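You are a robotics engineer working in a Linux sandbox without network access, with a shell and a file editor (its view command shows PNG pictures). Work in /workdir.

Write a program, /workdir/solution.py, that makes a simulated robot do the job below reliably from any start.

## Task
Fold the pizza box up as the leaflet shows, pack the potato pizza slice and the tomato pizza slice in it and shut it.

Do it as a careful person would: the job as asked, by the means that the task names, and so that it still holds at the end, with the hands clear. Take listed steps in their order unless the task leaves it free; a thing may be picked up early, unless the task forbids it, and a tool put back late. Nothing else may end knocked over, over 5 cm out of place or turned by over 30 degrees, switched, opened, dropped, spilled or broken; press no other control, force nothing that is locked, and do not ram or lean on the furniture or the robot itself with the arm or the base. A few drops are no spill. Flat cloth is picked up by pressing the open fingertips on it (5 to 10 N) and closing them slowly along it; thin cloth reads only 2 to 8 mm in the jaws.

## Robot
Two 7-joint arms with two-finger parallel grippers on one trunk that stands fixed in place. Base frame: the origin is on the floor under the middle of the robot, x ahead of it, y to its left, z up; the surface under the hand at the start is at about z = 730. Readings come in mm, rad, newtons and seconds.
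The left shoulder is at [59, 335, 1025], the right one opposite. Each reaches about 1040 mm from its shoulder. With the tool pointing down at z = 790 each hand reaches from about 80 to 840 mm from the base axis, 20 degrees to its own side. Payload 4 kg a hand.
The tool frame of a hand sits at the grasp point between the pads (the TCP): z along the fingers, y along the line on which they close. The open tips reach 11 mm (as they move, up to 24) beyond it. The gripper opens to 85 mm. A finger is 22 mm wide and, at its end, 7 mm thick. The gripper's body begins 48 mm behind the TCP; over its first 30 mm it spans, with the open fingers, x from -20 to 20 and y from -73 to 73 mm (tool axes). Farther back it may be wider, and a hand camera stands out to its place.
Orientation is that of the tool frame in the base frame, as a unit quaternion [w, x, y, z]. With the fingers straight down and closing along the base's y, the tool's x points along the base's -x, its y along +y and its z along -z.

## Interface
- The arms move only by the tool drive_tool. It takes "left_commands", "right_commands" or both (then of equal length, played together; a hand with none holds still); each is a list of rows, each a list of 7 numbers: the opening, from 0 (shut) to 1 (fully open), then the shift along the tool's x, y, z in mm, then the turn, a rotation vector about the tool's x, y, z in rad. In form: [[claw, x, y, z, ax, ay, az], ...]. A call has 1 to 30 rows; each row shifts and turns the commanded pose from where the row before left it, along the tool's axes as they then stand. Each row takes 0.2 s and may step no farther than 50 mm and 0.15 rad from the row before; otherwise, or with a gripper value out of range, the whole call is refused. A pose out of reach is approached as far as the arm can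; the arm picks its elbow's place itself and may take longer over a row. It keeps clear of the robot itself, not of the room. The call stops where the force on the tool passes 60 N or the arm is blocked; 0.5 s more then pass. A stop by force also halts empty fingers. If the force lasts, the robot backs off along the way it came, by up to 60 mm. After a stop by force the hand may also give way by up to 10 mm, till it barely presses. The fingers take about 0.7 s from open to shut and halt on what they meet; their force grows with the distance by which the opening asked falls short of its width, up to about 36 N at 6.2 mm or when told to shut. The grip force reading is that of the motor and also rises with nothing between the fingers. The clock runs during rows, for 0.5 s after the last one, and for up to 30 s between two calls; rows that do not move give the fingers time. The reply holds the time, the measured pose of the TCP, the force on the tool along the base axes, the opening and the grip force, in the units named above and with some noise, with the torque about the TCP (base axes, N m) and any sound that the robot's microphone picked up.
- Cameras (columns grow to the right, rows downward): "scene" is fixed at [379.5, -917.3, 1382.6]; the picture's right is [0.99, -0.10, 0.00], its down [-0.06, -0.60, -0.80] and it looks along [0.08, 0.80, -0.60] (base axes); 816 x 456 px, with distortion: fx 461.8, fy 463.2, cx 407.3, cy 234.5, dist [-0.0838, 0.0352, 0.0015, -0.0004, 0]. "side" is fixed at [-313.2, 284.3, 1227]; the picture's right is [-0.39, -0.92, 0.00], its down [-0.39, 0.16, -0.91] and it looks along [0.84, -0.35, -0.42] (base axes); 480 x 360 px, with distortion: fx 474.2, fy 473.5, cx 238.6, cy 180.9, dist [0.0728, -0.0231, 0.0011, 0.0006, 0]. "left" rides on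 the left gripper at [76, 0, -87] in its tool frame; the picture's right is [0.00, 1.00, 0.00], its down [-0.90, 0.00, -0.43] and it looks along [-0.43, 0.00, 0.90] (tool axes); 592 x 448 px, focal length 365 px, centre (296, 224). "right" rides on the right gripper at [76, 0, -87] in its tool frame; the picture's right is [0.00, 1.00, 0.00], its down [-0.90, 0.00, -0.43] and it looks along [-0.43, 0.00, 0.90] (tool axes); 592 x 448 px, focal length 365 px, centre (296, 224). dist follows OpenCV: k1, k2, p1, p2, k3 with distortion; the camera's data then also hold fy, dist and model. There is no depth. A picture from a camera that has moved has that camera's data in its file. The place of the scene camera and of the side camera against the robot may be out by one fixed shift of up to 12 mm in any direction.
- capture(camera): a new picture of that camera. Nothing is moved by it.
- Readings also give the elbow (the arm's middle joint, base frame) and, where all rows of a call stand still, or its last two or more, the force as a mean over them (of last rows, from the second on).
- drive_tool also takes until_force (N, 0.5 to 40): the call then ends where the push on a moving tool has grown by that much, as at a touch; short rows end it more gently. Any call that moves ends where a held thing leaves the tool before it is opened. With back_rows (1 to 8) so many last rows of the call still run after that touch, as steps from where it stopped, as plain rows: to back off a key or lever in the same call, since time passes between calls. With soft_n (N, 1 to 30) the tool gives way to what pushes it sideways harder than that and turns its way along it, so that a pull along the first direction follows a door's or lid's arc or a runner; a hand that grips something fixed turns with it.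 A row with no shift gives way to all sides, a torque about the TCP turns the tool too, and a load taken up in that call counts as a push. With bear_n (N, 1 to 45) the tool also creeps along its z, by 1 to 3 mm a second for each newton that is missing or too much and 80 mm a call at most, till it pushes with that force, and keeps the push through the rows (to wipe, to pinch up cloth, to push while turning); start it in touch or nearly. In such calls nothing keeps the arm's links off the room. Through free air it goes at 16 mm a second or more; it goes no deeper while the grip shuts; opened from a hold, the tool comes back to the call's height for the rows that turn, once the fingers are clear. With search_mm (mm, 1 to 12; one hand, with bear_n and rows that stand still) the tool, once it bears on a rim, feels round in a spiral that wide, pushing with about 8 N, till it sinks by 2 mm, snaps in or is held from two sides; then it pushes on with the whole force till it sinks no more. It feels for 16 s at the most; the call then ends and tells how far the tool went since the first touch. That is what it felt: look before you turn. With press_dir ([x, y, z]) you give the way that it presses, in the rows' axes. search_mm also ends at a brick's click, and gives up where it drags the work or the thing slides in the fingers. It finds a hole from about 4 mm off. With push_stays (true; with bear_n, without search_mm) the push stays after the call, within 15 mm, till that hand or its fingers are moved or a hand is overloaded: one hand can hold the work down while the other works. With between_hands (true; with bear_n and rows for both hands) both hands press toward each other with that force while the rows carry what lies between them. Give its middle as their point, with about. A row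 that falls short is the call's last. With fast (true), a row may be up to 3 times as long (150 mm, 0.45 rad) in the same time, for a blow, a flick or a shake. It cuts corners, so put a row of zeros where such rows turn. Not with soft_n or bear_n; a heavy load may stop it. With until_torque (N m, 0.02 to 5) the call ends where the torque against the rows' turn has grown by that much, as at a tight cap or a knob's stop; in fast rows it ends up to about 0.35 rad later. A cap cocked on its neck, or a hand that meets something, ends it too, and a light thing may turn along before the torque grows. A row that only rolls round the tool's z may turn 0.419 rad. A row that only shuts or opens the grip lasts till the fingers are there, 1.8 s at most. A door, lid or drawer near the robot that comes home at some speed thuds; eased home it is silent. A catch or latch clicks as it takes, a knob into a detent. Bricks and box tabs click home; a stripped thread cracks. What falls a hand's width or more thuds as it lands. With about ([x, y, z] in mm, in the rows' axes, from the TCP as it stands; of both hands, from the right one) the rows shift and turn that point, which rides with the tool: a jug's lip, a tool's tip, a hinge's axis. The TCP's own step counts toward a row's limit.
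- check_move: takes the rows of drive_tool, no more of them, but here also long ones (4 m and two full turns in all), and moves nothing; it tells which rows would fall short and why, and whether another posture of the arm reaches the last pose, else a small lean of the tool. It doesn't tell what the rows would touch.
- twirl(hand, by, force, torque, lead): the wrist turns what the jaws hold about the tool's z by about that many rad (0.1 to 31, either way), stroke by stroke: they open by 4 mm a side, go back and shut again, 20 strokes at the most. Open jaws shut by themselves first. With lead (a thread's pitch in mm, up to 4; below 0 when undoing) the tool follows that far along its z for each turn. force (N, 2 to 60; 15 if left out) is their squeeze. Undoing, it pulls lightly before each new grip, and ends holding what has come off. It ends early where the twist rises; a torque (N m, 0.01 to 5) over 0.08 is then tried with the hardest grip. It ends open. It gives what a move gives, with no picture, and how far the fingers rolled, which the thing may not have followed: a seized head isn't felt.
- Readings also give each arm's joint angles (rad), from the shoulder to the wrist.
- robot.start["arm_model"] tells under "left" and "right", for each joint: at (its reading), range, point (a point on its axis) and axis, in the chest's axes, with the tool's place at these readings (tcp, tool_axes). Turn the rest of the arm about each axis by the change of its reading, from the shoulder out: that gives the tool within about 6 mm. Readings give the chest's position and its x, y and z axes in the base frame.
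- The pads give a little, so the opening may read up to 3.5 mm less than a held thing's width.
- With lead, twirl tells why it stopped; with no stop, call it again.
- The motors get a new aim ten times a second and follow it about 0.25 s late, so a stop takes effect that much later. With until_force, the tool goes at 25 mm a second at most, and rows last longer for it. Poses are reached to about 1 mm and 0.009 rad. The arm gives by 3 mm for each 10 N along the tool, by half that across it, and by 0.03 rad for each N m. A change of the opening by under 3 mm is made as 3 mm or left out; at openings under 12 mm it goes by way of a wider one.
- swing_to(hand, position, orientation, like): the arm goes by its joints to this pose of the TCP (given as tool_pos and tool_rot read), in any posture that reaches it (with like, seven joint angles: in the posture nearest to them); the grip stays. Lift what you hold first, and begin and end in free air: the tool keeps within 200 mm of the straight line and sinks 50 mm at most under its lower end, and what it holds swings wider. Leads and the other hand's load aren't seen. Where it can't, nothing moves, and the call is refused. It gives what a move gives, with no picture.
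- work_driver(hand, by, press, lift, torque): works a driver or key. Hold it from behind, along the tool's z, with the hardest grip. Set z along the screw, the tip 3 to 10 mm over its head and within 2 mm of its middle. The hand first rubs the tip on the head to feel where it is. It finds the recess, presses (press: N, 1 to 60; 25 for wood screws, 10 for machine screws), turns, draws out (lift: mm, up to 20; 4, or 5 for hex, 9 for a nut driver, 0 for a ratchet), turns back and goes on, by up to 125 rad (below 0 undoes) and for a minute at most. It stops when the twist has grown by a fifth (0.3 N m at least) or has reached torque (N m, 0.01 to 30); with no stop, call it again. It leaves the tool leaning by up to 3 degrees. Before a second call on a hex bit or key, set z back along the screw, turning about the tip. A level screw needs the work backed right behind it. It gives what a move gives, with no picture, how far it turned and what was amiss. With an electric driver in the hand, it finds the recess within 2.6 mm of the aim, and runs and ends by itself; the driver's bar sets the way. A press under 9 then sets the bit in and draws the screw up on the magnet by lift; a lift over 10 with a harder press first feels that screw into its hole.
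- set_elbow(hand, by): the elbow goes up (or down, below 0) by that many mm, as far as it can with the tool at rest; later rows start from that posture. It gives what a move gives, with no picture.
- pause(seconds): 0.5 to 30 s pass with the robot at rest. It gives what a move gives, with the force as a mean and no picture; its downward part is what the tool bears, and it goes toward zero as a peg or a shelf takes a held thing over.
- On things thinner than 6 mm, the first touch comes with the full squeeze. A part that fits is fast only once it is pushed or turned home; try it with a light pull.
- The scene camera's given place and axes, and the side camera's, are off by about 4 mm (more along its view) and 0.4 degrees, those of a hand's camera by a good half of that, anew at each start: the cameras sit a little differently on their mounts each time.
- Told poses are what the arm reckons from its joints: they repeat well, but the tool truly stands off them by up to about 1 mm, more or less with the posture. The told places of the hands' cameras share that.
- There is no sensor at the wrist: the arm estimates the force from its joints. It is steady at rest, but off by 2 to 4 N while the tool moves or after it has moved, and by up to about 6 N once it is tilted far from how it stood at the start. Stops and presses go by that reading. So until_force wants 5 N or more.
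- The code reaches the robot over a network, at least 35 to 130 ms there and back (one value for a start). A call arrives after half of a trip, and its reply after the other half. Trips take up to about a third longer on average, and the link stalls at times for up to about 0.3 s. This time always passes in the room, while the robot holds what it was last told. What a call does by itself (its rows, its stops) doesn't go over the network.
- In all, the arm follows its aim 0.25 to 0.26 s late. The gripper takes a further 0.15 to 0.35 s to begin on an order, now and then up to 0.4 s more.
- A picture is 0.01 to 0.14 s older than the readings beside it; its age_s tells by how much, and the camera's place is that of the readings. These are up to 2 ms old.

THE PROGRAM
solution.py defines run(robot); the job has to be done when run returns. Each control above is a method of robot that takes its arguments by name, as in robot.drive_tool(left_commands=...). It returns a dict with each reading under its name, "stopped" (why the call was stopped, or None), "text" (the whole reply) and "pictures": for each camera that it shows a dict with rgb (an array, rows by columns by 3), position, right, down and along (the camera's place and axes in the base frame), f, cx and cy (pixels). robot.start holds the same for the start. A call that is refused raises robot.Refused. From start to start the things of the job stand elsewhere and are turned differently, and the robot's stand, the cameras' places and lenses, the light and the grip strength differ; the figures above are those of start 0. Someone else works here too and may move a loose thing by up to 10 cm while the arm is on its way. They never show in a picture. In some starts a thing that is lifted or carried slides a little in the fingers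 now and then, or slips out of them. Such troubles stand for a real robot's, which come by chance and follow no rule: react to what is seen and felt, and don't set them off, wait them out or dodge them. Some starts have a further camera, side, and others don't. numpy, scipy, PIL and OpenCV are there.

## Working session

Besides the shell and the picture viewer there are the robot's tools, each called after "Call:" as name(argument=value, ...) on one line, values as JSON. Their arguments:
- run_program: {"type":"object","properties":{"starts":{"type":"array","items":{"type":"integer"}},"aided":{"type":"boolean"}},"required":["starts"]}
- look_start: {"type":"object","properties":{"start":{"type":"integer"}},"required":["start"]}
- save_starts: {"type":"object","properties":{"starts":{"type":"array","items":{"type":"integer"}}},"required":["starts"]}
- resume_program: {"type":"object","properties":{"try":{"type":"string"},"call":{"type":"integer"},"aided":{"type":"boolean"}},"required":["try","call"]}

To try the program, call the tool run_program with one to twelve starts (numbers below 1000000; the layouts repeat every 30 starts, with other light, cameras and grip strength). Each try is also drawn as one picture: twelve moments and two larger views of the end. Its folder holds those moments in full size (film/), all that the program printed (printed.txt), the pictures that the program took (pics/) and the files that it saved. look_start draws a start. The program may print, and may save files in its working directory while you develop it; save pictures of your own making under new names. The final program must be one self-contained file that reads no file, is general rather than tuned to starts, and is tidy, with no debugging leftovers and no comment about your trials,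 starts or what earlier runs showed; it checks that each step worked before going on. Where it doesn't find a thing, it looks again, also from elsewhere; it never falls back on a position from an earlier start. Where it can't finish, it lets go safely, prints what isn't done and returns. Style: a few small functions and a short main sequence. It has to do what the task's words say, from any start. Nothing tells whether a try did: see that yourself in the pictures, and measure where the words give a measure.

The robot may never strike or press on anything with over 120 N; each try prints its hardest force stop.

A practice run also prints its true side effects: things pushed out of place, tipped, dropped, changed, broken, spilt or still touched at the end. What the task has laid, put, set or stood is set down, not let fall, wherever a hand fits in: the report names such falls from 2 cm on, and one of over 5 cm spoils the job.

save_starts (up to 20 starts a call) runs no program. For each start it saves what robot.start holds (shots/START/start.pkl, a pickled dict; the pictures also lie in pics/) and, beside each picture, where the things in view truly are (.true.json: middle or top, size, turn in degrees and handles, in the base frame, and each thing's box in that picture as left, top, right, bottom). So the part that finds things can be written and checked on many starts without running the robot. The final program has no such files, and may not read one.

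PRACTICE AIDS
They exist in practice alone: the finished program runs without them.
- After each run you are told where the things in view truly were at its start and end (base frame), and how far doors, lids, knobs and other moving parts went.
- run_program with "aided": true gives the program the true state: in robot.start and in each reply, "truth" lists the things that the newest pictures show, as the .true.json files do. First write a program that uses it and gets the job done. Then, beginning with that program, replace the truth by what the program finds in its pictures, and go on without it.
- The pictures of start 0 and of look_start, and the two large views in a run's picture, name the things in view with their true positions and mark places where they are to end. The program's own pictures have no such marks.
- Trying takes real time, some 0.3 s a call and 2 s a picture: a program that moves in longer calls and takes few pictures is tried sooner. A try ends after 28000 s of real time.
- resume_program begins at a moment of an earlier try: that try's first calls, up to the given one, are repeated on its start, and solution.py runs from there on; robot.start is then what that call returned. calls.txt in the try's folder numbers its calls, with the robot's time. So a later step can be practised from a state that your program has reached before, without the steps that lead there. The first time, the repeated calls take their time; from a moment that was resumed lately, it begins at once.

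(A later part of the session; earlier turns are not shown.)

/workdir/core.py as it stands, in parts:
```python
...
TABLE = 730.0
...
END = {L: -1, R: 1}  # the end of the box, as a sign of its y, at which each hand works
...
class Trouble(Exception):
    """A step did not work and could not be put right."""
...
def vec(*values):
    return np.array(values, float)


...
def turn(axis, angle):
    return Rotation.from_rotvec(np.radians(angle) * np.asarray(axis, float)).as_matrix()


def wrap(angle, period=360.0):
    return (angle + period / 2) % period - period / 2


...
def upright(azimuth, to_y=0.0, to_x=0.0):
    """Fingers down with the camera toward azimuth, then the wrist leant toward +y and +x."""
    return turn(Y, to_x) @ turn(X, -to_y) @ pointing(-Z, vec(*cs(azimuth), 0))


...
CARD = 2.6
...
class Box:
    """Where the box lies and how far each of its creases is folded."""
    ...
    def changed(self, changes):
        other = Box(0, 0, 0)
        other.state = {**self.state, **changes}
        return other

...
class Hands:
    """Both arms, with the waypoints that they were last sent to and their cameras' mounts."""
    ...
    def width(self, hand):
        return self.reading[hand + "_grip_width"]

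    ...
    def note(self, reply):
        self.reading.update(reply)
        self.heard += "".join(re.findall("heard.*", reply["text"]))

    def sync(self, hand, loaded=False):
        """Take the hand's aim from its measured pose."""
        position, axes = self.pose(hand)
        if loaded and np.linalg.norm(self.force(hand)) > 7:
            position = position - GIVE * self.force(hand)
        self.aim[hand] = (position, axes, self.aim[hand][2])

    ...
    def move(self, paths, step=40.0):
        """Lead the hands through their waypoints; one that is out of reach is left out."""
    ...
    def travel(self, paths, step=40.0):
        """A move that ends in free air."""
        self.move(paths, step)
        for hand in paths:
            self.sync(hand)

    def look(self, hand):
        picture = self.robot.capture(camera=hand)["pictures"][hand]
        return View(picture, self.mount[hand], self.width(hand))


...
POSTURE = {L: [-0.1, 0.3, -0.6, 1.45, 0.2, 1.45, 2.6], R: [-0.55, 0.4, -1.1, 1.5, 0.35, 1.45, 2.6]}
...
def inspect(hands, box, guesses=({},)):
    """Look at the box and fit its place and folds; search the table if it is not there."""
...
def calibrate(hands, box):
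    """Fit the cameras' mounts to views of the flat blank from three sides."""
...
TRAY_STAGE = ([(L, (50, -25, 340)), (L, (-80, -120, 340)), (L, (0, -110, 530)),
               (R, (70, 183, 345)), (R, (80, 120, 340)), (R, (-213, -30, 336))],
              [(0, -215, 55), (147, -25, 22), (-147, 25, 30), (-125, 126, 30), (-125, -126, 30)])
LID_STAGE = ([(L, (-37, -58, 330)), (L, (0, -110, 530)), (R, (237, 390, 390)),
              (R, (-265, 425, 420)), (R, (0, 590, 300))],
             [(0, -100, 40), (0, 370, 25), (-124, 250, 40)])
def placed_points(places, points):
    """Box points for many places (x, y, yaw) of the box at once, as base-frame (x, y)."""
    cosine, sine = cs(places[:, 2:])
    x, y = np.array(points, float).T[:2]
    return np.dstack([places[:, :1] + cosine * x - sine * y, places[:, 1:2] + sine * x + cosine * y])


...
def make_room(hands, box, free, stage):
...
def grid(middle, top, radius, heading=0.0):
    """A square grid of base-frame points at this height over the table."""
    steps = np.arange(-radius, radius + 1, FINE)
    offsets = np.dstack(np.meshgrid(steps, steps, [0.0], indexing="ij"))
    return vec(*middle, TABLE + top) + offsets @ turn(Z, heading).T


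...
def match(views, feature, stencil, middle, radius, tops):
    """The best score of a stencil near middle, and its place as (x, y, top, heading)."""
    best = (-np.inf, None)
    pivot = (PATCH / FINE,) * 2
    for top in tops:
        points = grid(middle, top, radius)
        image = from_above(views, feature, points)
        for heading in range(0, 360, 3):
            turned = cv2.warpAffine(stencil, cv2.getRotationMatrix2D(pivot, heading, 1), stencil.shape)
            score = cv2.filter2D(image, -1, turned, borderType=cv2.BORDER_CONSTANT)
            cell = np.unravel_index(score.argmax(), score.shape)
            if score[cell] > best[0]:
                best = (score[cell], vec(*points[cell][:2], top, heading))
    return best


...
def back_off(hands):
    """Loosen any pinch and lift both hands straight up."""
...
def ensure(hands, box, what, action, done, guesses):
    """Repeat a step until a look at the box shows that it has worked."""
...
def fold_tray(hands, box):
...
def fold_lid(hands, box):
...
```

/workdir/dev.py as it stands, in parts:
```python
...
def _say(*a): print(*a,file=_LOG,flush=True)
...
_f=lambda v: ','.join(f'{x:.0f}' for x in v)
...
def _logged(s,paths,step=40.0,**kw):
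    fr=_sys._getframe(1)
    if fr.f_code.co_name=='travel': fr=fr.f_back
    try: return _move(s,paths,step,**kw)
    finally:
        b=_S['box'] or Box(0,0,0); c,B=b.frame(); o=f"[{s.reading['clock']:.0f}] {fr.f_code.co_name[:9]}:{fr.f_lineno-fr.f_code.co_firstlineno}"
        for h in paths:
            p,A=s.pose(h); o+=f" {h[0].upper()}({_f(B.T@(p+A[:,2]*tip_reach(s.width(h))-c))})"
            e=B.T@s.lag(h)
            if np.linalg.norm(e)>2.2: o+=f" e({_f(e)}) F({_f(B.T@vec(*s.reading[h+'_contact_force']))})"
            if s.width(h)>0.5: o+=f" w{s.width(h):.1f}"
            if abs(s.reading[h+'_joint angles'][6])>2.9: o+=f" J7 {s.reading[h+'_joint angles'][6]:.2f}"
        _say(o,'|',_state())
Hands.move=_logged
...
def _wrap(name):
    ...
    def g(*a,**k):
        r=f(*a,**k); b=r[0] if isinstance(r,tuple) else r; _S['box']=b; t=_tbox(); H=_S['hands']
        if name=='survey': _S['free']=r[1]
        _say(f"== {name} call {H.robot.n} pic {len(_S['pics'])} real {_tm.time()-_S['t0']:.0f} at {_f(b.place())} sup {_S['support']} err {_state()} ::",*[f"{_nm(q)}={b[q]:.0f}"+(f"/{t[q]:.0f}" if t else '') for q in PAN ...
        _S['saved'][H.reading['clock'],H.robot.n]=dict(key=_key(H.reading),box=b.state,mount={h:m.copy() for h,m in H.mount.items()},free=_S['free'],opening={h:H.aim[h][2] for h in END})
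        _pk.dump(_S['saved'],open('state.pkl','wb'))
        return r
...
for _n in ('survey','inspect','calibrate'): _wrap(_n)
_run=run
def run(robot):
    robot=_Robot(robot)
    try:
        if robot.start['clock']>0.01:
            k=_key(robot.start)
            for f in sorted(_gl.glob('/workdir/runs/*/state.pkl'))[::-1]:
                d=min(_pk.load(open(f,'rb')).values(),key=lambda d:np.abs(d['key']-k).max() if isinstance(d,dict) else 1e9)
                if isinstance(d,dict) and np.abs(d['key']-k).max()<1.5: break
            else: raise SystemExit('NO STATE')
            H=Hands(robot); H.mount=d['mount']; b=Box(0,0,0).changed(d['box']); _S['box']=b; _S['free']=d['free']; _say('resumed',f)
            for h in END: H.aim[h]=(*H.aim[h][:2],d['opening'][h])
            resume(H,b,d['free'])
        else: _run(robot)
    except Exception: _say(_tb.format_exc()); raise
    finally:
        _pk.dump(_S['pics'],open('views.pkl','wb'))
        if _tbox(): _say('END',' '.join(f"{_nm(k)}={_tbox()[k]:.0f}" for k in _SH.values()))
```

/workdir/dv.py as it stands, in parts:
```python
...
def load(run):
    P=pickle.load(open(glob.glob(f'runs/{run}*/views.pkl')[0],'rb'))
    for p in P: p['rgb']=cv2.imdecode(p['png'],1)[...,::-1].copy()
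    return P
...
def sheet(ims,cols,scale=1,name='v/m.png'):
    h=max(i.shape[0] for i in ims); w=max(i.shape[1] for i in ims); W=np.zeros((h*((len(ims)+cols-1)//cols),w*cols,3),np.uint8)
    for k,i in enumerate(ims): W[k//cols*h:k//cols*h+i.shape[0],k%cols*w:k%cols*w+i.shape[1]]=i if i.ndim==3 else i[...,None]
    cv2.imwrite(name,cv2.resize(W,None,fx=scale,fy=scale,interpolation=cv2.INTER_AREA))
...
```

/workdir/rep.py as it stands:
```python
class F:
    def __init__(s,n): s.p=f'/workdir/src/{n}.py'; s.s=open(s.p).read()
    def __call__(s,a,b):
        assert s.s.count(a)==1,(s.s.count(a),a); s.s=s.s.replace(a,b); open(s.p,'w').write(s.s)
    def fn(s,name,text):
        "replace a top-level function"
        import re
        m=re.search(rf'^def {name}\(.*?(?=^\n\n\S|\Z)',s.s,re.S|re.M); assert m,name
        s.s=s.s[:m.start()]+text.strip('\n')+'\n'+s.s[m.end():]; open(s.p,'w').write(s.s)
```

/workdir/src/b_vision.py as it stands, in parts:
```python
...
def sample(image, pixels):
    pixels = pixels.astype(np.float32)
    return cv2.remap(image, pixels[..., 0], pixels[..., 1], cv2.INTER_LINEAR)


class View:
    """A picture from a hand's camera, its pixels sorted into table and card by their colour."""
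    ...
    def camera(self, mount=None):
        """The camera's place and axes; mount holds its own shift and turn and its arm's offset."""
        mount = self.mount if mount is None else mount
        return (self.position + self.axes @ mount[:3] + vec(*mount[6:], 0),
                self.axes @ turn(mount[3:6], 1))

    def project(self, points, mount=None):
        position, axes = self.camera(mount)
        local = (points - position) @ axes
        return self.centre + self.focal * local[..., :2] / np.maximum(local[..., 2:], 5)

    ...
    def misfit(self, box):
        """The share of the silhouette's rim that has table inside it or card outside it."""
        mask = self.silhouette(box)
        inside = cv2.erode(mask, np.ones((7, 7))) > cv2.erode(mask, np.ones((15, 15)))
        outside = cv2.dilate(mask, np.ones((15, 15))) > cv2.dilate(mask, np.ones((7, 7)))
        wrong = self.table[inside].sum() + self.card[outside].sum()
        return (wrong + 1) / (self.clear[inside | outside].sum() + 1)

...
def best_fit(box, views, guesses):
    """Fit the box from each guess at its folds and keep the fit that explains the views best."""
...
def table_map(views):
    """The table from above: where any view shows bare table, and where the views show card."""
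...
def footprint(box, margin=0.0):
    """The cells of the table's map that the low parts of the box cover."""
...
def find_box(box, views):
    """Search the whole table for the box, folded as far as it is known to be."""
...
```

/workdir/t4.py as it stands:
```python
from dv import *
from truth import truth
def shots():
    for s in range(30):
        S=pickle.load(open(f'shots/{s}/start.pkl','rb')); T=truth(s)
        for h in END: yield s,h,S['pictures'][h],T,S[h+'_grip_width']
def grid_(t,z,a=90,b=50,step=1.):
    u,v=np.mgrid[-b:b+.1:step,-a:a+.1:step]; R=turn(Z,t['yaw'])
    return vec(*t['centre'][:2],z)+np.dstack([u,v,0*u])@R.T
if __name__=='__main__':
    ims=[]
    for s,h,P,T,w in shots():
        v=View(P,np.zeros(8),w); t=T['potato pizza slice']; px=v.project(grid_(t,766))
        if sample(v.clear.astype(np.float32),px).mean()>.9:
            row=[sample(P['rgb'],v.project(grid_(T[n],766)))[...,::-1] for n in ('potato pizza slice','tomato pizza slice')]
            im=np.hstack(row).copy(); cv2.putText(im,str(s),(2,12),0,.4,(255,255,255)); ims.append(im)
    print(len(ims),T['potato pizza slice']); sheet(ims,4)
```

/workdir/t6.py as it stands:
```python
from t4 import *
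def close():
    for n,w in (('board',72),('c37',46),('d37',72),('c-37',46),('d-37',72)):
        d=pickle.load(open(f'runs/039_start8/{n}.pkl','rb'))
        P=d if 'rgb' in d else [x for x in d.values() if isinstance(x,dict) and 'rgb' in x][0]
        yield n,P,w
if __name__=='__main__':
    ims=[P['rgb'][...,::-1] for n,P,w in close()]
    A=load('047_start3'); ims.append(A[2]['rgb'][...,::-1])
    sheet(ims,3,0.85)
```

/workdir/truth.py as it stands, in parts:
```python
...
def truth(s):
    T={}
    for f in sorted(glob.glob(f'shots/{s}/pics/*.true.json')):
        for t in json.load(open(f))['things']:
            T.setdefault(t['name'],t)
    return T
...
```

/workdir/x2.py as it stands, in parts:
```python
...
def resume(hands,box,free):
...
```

View /workdir/v/m.png

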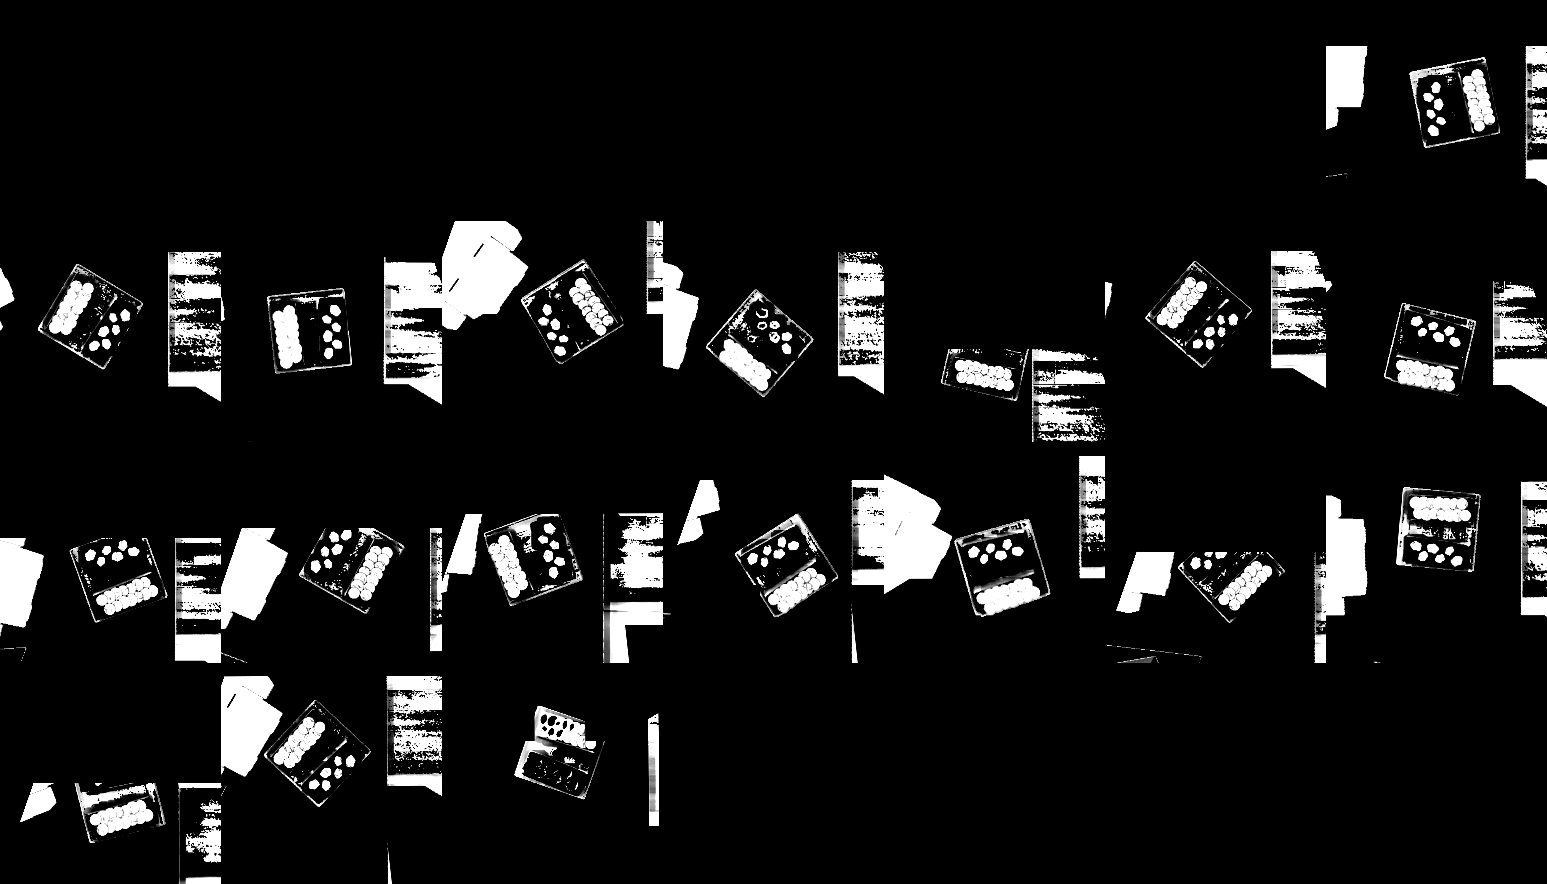

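```bash
cd /workdir && python3 - <<'E'
from rep import F
f=F('b_vision')
f("""        self.shade = np.log(rgb[..., 2] + 10)
""","""        self.green, self.shade = rgb[..., 1], np.log(rgb[..., 2] + 10)
""")
f=F('c_motion')
f('''    def move(self, paths, step=40.0):
        """Lead the hands through their waypoints; one that is out of reach is left out."""''','''    def move(self, paths, step=40.0, carrying=False):
        """Lead the hands through their waypoints; one that is out of reach is left out."""''')
f('''if reason and "left the tool" not in reason:''','''if reason and (carrying or "left the tool" not in reason):''')
f('''    def force(self, hand):''','''    def holds(self, hand):
        return self.reading[hand + "_gripper_force"] > 0.7

    def force(self, hand):''')
f=F('c2_look')
f.fn('survey','''
def sweeps(hands):
    """Sets of views of the whole table from high up, each set from other places."""
    table = Box(470, -90, 180)
    for hand in END:
        position, axes, _ = hands.aim[hand]
        hands.travel({hand: [(vec(*position[:2], max(position[2], 1060)), axes, 0)]})
    for spread in (260, 180, 330):
        views = []
        for hand in END:
            position = table.at((0, END[hand] * spread, 326), upright(0))[0]
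            hands.note(hands.robot.swing_to(hand=hand, position=position.tolist(),
                                            orientation=[0, 0, 1, 0], like=POSTURE[hand]))
            hands.sync(hand)
        for azimuth in (0, 90, 180, 270):
            hands.travel({hand: [table.at((0, END[hand] * spread, 326), upright(-END[hand] * azimuth))]
                          for hand in END})
            views += [hands.look(hand) for hand in END]
        yield views


def survey(hands, box):
    """Search the table for the box; the box and the views that show it."""
    for views in sweeps(hands):
        found, support = find_box(box, views)
        if support > 150:
            return found, views
    raise Trouble("the box is nowhere to be seen")
''')
f('''    lid_up = box["back"] + box["lid"] > 15 and box["lid"] < 60
''','''    lid_up = box["back"] + box["lid"] > 15
''')
E
cat > src/e_slices.py <<'E'


# ---------------------------------------------------------------- seeing the slices

SLICE = vec(130, 52)
TOPPING = vec(116, 48)
ON_BOARD = 36.0  # height of a slice's top
FINE = 2.0
PATCH = 80.0
SURE = 0.36  # the least score that counts as a match of a slice's pattern


def grid(middle, top, radius, heading=0.0):
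    """A square grid of base-frame points at this height over the table."""
    steps = np.arange(-radius, radius + 1, FINE)
    offsets = np.dstack(np.meshgrid(steps, steps, [0.0], indexing="ij"))
    return vec(*middle, TABLE + top) + offsets @ turn(Z, heading).T


def oblong(size):
    return (np.abs(grid((0, 0), 0, PATCH)[..., :2]) <= size / 2).all(axis=2)


def sauce(view, points):
    return sample((view.red > 2.0).astype(np.float32), view.project(points))


def potato(view, points):
    """One for pale yellow, minus one for the darker board round it."""
    dim = view.green < 0.65 * cv2.dilate(view.green, np.ones((25, 25)))
    pale = (view.red > 0.3) & (view.red < 1.3) & (view.blue < 0) & ~dim
    board = (view.red > 1.3) | (dim & (view.red > 0.3))
    return sample(pale - board.astype(np.float32), view.project(points))


def detail(view, points):
    """The fine pattern of light and dark, whatever the lighting."""
    scale = view.focal / max(view.camera()[0][2] - points[0, 0, 2], 50)
    shade = sample(cv2.GaussianBlur(view.shade, (0, 0), scale), view.project(points))
    return np.tanh((shade - cv2.GaussianBlur(shade, (0, 0), 2.5)) / 0.06)


def from_above(views, feature, points):
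    clear = [sample(view.clear.astype(np.float32), view.project(points)) for view in views]
    return (sum(part * feature(view, points) for part, view in zip(clear, views))
            / np.maximum(sum(clear), 1))


def match(views, feature, stencil, middle, radius, tops=(ON_BOARD,)):
    """The best score of a stencil near middle, and its place as (x, y, top, heading)."""
    best = (-np.inf, None)
    for top in tops:
        points = grid(middle, top, radius)
        image = from_above(views, feature, points)
        for heading in range(0, 360, 3):
            turned = cv2.warpAffine(stencil, cv2.getRotationMatrix2D((PATCH / FINE,) * 2, heading, 1),
                                    stencil.shape)
            score = cv2.filter2D(image, -1, turned, borderType=cv2.BORDER_CONSTANT)
            cell = np.unravel_index(score.argmax(), score.shape)
            if score[cell] > best[0]:
                best = (score[cell], vec(*points[cell][:2], top, heading))
    return best


class Slice:
    """A slice, found on the board by its colour and known by its pattern from then on."""

    def __init__(self, views, colour, middle, radius):
        inside, band = oblong(TOPPING), oblong(TOPPING + 20) & ~oblong(TOPPING)
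        stencil = inside / inside.sum() - band / band.sum()
        middle = match(views, colour, stencil, middle, radius)[1][:2]
        (self.score, self.place), view = max(
            ((match([view], colour, stencil, middle, 90), view) for view in views),
            key=lambda found: found[0][0])
        pattern = from_above([view], detail, grid(self.place[:2], ON_BOARD, PATCH, self.place[3]))
        pattern *= oblong(SLICE - 2)
        self.pattern = pattern / (np.sum(pattern ** 2) + 1)

    def find(self, views, radius, tops=range(24, 79, 6)):
        score, place = match(views, detail, self.pattern, self.place[:2], radius, tops)
        if score > SURE:
            self.place = place
        return score > SURE

    def corners(self, box):
        """The corners of its top in the box frame."""
        origin, frame = box.frame()
        outline = np.array([(*(SLICE / 2 * (a, b)), 0) for a in (1, -1) for b in (1, -1)])
        return (outline @ turn(Z, self.place[3]).T + self.place[:3] + TABLE * Z - origin) @ frame


def find_slices(hands, views):
    """The potato slice and the tomato slice, which lie side by side on their board."""
    for views in chain([views], sweeps(hands)):
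        red = Slice(views, sauce, (500, 0), 600)
        yellow = Slice(views, potato, red.place[:2], 160)
        if red.score > 0.3 and yellow.score > 0.8:
            return yellow, red
    raise Trouble("the slices are nowhere to be seen")


# ---------------------------------------------------------------- packing

ROOMY, GENTLE = 68, 45.5  # openings that clear a slice and that hold it without a dent
BITE = 15.0  # how far the fingertips reach down a slice's sides
CARRY = 76.0


def over(point, azimuth, up, width):
    """The left hand's fingertips over a point, the wrist leant a little to the camera's side."""
    return Box(*point[:2], azimuth).at((0, 0, up), upright(0, 0, 10), width)


def facing(heading):
    """The azimuth along a slice that keeps the left wrist well inside its range."""
    return 300 + (heading - 300) % 180


def locate(hands, piece):
    """Look for a slice from above where it was last known to be, else all over the table."""
    def from_near():
        hands.travel({L: [over(piece.place, facing(piece.place[3]), 190, ROOMY)]})
        return piece.find([hands.look(L)], 240)

    if not from_near() and not any(piece.find(views, 600, (24, 36)) and from_near()
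                                   for views in sweeps(hands)):
        raise Trouble("a slice is nowhere to be seen")


def pick(hands, piece):
    """Close in on a slice, see that it is still there, and lift it; whether it is held."""
    expected, azimuth = piece.place, facing(piece.place[3])
    hands.travel({L: [over(expected, azimuth, up, ROOMY) for up in (130, expected[2] + 26)]})
    if not piece.find([hands.look(L)], 110) or np.linalg.norm((piece.place - expected)[:2]) > 20:
        return False
    azimuth += wrap(piece.place[3] - azimuth, 180)
    at, top = partial(over, piece.place, azimuth), piece.place[2]
    hands.move({L: [at(top + 12, ROOMY), at(top - BITE, ROOMY)]}, 12)
    hands.move({L: [at(top - BITE, width) for width in (62, 56, 51) + (GENTLE,) * 3]})
    if hands.holds(L):
        hands.travel({L: [at(top, GENTLE), at(max(CARRY, top + 10), GENTLE)]}, 15)
    return hands.holds(L)


def set_down(hands, point, azimuth, top):
    """Lower the held slice until its top is this high, let go of it and lift the hand."""
    at = partial(over, point, azimuth)
    for up in (top + 5, top - BITE + 5, top - BITE):
        if hands.holds(L):
            with suppress(Blocked):
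                hands.move({L: [at(up, GENTLE)]}, 8, carrying=True)
    position, axes, _ = hands.aim[L]
    hands.travel({L: [(position, axes, 57)] * 3 + [at(CARRY, 57), at(130, 57)]}, 20)


def watch(hands, box):
    """The box as the right hand's camera shows it now, or None."""
    view = hands.look(R)
    for guess in (lambda: box, lambda: find_box(box, [view])[0]):
        seen = best_fit(guess(), [view], [{}])
        if view.misfit(seen) < 0.06:
            return box if np.linalg.norm((seen.place() - box.place()) * (1, 1, 2)) < 8 else seen
    return None


def carry(hands, box, piece, side):
    """Bring the held slice to its half of the box, or back if the box is gone from view."""
    home = piece.place
    for _ in range(3):
        slot, azimuth = placed_points(box.place()[None], [(35 * side, 3)])[0, 0], box["yaw"] + 270
        hands.travel({L: [over(slot, azimuth, CARRY, GENTLE)]}, 25)
        seen = watch(hands, box)
        if seen is box:
            piece.place = vec(*slot, CARD + 24, azimuth)
            set_down(hands, slot, azimuth, CARD + 24)
            return
        box = seen or box
    hands.travel({L: [over(home, facing(home[3]), CARRY, GENTLE)]}, 25)
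    set_down(hands, home, facing(home[3]), home[2])


def lies_in(box, piece, side):
    """Whether a slice lies flat in its half of the box, clear of where the lid's edges go."""
    corners = piece.corners(box) * (side, 1, 1)
    return np.all(corners > (-4, -78, 0)) and np.all(corners < (78, 88, 34))


def pack(hands, box, piece, side):
    for _ in range(6):
        locate(hands, piece)
        if lies_in(box, piece, side):
            return box
        try:
            if pick(hands, piece):
                carry(hands, box, piece, side)
        except Blocked:
            back_off(hands)
        box = inspect(hands, box)
    raise Trouble("a slice does not stay in the box")
E
python3 - <<'E'
from rep import F
f=F('a_base')
f("from functools import partial\n","from contextlib import suppress\nfrom functools import partial\nfrom itertools import chain\n")
f=F('f_main')
f.fn('run','''
def shut(hands, box):
    closed = {"back": 90, "lid": 91, "flap": 92, ("wing", 1): 89, ("wing", -1): 89}
    return ensure(hands, box, "the lid does not stay shut", shut_lid,
                  lambda box: box["back"] + box["lid"] > 174,
                  [closed] + [{"back": a, "lid": b} for a, b in ((88, 75), (60, 50), (45, 35), (32, 16))])


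def run(robot):
    hands = Hands(robot)
    try:
        box, views = survey(hands, Box(0, 0, 0))
        free = table_map(views)[0] | footprint(box, 10)
        slices = find_slices(hands, views)
        box = calibrate(hands, make_room(hands, box, free, TRAY_STAGE))
        box = fold_tray(hands, box)
        box = fold_lid(hands, make_room(hands, box, free, LID_STAGE))
        for piece, side in zip(slices, (1, -1)):
            box = pack(hands, box, piece, side)
        shut(hands, box)
    except Trouble as trouble:
        back_off(hands)
        print("Not done:", trouble)
''')
E
./build final; cat > t7.py <<'E'
from t6 import *
import time
def err(sc,p,t):
    a=t['yaw']+90; d=(p[:2]-t['centre'][:2])@turn(Z,a)[:2,:2]
    return f"{sc:.2f} al{d[0]:4.0f} ac{d[1]:4.0f} z{p[2]:.0f} yaw{wrap(p[3]-a,180):3.0f}"
N=('potato pizza slice','tomato pizza slice')
if __name__=='__main__':
    LK=[]
    for r in ('047_start11','047_start3','047_start20','047_start25','044_start12','042_start14'):
        A=load(r); M={p['hand']:np.r_[p['mount'],0,0][:8] for p in A}; V=[View(p,M[p['hand']],0) for p in A[:8]]; T=A[7]['truth']; t0=time.time()
        S=find_slices(None,V); LK.append(S)
        print(r,*[err(s.score,s.place,T[n]) for s,n in zip(S,N)],round(time.time()-t0,1))
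    for s,h,P,T,w in shots():
        v=View(P,np.zeros(8),w)
        if all(sample(v.clear.astype(np.float32),v.project(grid_(T[n],766,70,30))).mean()>.99 for n in N):
            r=Slice([v],sauce,(500,0),600); y=Slice([v],potato,r.place[:2],160); print(s,*[err(s.score,s.place,T[n]) for s,n in zip((y,r),N)])
            if s==8: LK.append((y,r))
    for n,P,w in close():
        V=[View(P,np.zeros(8),w)]; T=dict(truth(8)); m=vec(483,217)
        if n!='board':
            m=vec(483,-130); T[N[0]]=dict(centre=[445,-132],yaw=-3); T[N[1]]=dict(centre=[521,-136],yaw=-3)
        for lk in LK[1],LK[-1]: print(n,[err(*match(V,detail,l.pattern,m,200,range(24,79,6)),T[k]) for k,l in zip(N,lk)])
E
python3 t7.py
```

```text
1196 core.py
047_start11 1.29 al   2 ac  -3 z36 yaw  2 0.50 al  -2 ac   1 z36 yaw  1 6.7
047_start3 1.62 al  -1 ac  -1 z36 yaw  1 0.52 al  -1 ac   0 z36 yaw  0 5.2
047_start20 1.09 al  -1 ac  -4 z36 yaw  5 0.54 al   0 ac   0 z36 yaw  1 4.4
047_start25 1.60 al  -2 ac   1 z36 yaw  0 0.52 al  -1 ac   2 z36 yaw -1 4.6
044_start12 1.54 al  -1 ac  -2 z36 yaw  0 0.52 al  -1 ac  -1 z36 yaw -1 4.6
042_start14 1.36 al  -0 ac  -4 z36 yaw  0 0.54 al  -1 ac  -2 z36 yaw -1 4.5
1 1.30 al  -4 ac  -6 z36 yaw  2 0.54 al  -3 ac  -3 z36 yaw  1
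2 1.49 al  -0 ac   1 z36 yaw -1 0.55 al   2 ac   1 z36 yaw  1
3 1.56 al  -1 ac  -3 z36 yaw  1 0.54 al  -1 ac  -2 z36 yaw  0
5 1.18 al  -4 ac   1 z36 yaw  2 0.57 al  -3 ac   4 z36 yaw  1
10 1.32 al  -2 ac  -5 z36 yaw  0 0.54 al  -1 ac  -2 z36 yaw -1
14 1.32 al  -0 ac  -4 z36 yaw  0 0.58 al   1 ac  -1 z36 yaw -1
16 1.16 al  -2 ac  -2 z36 yaw  3 0.55 al  -0 ac   1 z36 yaw -1
19 1.18 al   3 ac  -1 z36 yaw  2 0.53 al   4 ac  -0 z36 yaw  1
20 1.10 al  -1 ac  -7 z36 yaw  2 0.55 al   0 ac   0 z36 yaw  1
21 1.27 al  -3 ac  -0 z36 yaw  3 0.51 al  -2 ac  -1 z36 yaw -1
24 1.46 al  -2 ac  -4 z36 yaw  0 0.55 al  -1 ac  -2 z36 yaw -1
29 1.34 al   3 ac  -4 z36 yaw -1 0.59 al   1 ac  -1 z36 yaw  1
board ['0.57 al  -0 ac  -2 z36 yaw  2', '0.78 al   1 ac  -1 z36 yaw  1']
board ['0.55 al   2 ac  -2 z30 yaw -1', '0.68 al   1 ac  -1 z36 yaw  1']
c37 ['0.37 al  64 ac  39 z30 yaw-87', '0.21 al  41 ac  60 z36 yaw 84']
c37 ['0.35 al  -2 ac  -2 z42 yaw  0', '0.22 al  56 ac 109 z36 yaw-45']
d37 ['0.62 al  -2 ac  -0 z24 yaw  0', '0.25 al -38 ac  76 z24 yaw-45']
d37 ['0.55 al  -2 ac  -0 z24 yaw  0', '0.25 al -36 ac  76 z24 yaw-42']
c-37 ['0.37 al  67 ac -53 z24 yaw-90', '0.42 al  -4 ac   2 z42 yaw  0']
c-37 ['0.40 al  -2 ac  -0 z24 yaw  0', '0.44 al  -4 ac   2 z42 yaw  0']
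d-37 ['0.50 al   0 ac  -6 z30 yaw  3', '0.66 al   0 ac   0 z24 yaw  0']
d-37 ['0.52 al  -2 ac  -4 z24 yaw  3', '0.66 al   0 ac   0 z24 yaw  0']
```

```bash
cd /workdir && cat > t8.py <<'E'
from t7 import *
ims=[]
for s,h,P,T,w in shots():
    v=View(P,np.zeros(8),w)
    if s in (1,2,10,14,20,24,29,5) and all(sample(v.clear.astype(np.float32),v.project(grid_(T[n],766,70,30))).mean()>.99 for n in N):
        t=T[N[0]]; g=grid(t['centre'][:2],36,80,t['yaw']+90)
        a=sample(P['rgb'],v.project(g))[...,::-1]; f=(from_above([v],potato,g)*127+128).astype(np.uint8)
        for im in a,np.dstack([f]*3):
            im=cv2.resize(np.ascontiguousarray(im),None,fx=3,fy=3,interpolation=cv2.INTER_LINEAR); cv2.rectangle(im,(121-39,121-97),(121+39,121+97),(255,0,0)); ims.append(im[:,30:-30])
sheet(ims,8,1)
E
python3 t8.py
```

```text
(no output)
```

View /workdir/v/m.png

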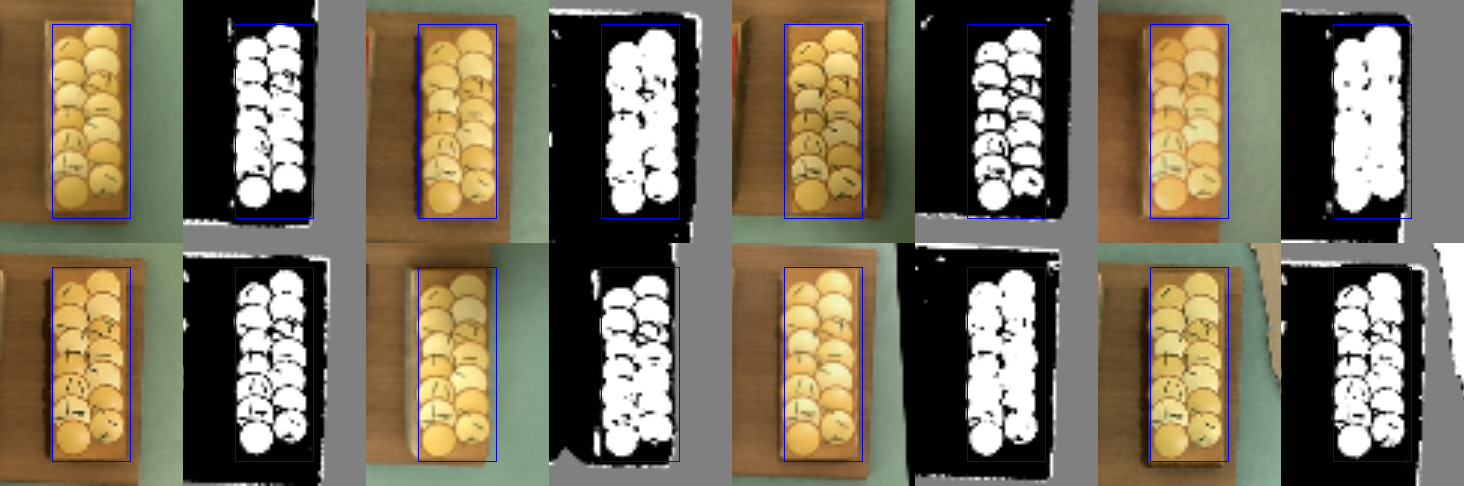

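```bash
cd /workdir && python3 - <<'E'
from rep import F
f=F('e_slices')
f("""        pattern *= oblong(SLICE - 2)
""","""        pattern = (pattern - pattern[oblong(SLICE).any(axis=1)].mean(axis=0)) * oblong(SLICE - 2)
""")
E
./build final; python3 t7.py | tail -10; python3 - <<'E'
from t7 import *
for r in ('047_start11','047_start3','047_start20','047_start25','044_start12','042_start14'):
    A=load(r); M={p['hand']:np.r_[p['mount'],0,0][:8] for p in A}; V=[View(p,M[p['hand']],0) for p in A[:8]]; T=A[7]['truth']
    S=find_slices(None,V)
    print(r,[err(*match(V,detail,s.pattern,s.place[:2],600,(24,36)),T[n]) for s,n in zip(S,N)], 'false', [max(round(float(match([View(p,M[p['hand']],p['width'])],detail,s.pattern,T['pizza box']['centre'][:2],150,(24,48))[0]),2) for p in A[-6:]) for s in S])
E
```

```text
1196 core.py
board ['0.56 al  -0 ac  -2 z36 yaw -1', '0.78 al   1 ac  -1 z36 yaw -2']
board ['0.54 al   2 ac  -2 z30 yaw -1', '0.73 al   1 ac  -1 z36 yaw -2']
c37 ['0.31 al  -4 ac  -0 z42 yaw  0', '0.25 al  56 ac 111 z30 yaw-45']
c37 ['0.34 al  -2 ac  -2 z42 yaw  0', '0.25 al  58 ac 111 z30 yaw-48']
d37 ['0.51 al  -2 ac  -0 z24 yaw  0', '0.28 al -38 ac  76 z24 yaw-42']
d37 ['0.48 al  -2 ac  -0 z24 yaw  0', '0.27 al -37 ac 100 z24 yaw-39']
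c-37 ['0.29 al  59 ac -87 z54 yaw-72', '0.49 al  -4 ac   2 z42 yaw  0']
c-37 ['0.28 al  59 ac -87 z54 yaw-72', '0.48 al  -4 ac   2 z42 yaw  0']
d-37 ['0.37 al  -2 ac  -2 z24 yaw  0', '0.68 al   0 ac   0 z24 yaw  0']
d-37 ['0.39 al  -2 ac  -4 z24 yaw  3', '0.68 al   0 ac   0 z24 yaw  0']
047_start11 ['0.81 al   2 ac  -3 z36 yaw  2', '0.82 al  -2 ac   1 z36 yaw  1'] false [0.15, 0.16]
047_start3 ['0.77 al  -1 ac  -1 z36 yaw  1', '0.77 al  -1 ac   0 z36 yaw  0'] false [0.25, 0.31]
047_start20 ['0.83 al  -1 ac  -4 z36 yaw  5', '0.83 al   0 ac   0 z36 yaw  1'] false [0.12, 0.12]
047_start25 ['0.80 al  -2 ac   1 z36 yaw  0', '0.83 al  -1 ac   2 z36 yaw -1'] false [0.22, 0.26]
044_start12 ['0.79 al  -1 ac  -2 z36 yaw  0', '0.77 al  -1 ac  -1 z36 yaw -1'] false [0.25, 0.29]
042_start14 ['0.62 al  -0 ac  -4 z36 yaw  0', '0.74 al  -1 ac  -2 z36 yaw -1'] false [0.18, 0.21]
```

```bash
cd /workdir && python3 - <<'E'
s=open('dev.py').read()
s=s.replace("""        if name=='survey': _S['free']=r[1]
""","""        if name=='survey' and _S['free'] is None: _S['free']=table_map(r[1])[0]|footprint(b,10)
""")
s=s.replace("free=_S['free'],","free=_S['free'],slices=[dict(vars(q)) for q in _S.get('slices',())],")
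s=s.replace("""            if s.width(h)>0.5: o+=f" w{s.width(h):.1f}"
""","""            if s.width(h)>0.5: o+=f" w{s.width(h):.1f}"
            if 40<s.width(h)<60: o+=f" g{s.reading[h+'_gripper_force']:.1f}"
""")
s=s.replace("""_run=run
""","""_SN=('potato pizza slice','tomato pizza slice')
def _serr(q):
    n=_SN[_S['slices'].index(q)]; o=f"{n[:3]} at {_f(q.place)}"; t=_T.get(n)
    if not t: return o
    a=t['yaw']+90; d=(q.place[:2]-t['centre'][:2])@turn(Z,a)[:2,:2]
    return o+f" err {_f([*d,q.place[2]+730-t['foot_top_z'][1],wrap(q.place[3]-a,180)])}"+(f" TILT {t['tilt']}" if t['tilt'] else '')
_fs=find_slices
def find_slices(*a):
    r=_S['slices']=_fs(*a); _say('== slices',*[f"{q.score:.2f} "+_serr(q) for q in r]); return r
_match=match
def match(*a,**k):
    r=_match(*a,**k); _S['score']=r[0]; return r
_find=Slice.find
def _find2(s,*a,**k):
    r=_find(s,*a,**k); _say(f"== find pic {len(_S['pics'])} call {_S['hands'].robot.n} {_S['score']:.2f}",_serr(s)); return r
Slice.find=_find2
_watch=watch
def watch(H,b):
    r=_watch(H,b); _say('== watch','same' if r is b else r and _f(r.place())); return r
_run=run
""")
s=s.replace("""            resume(H,b,d['free'])""","""            _S['slices']=[Slice.__new__(Slice) for q in d['slices']]
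            for q,v in zip(_S['slices'],d['slices']): vars(q).update(v)
            resume(H,b,d['free'],_S['slices'])""")
open('dev.py','w').write(s)
E
cat > x1.py <<'E'
def go_to_view(hands, box,_g=go_to_view): _g(hands, box.changed({'back':30}))
def _run(robot):
    hands = Hands(robot)
    box, views = survey(hands, Box(0, 0, 0))
    free = table_map(views)[0] | footprint(box, 10)
    slices = find_slices(hands, views)
    box = calibrate(hands, make_room(hands, box, free, LID_STAGE))
    box = inspect(hands, box)
    for piece, side in zip(slices, (1, -1)):
        box = pack(hands, box, piece, side)
E
./build x1.py
```

```text
1196 core.py
```

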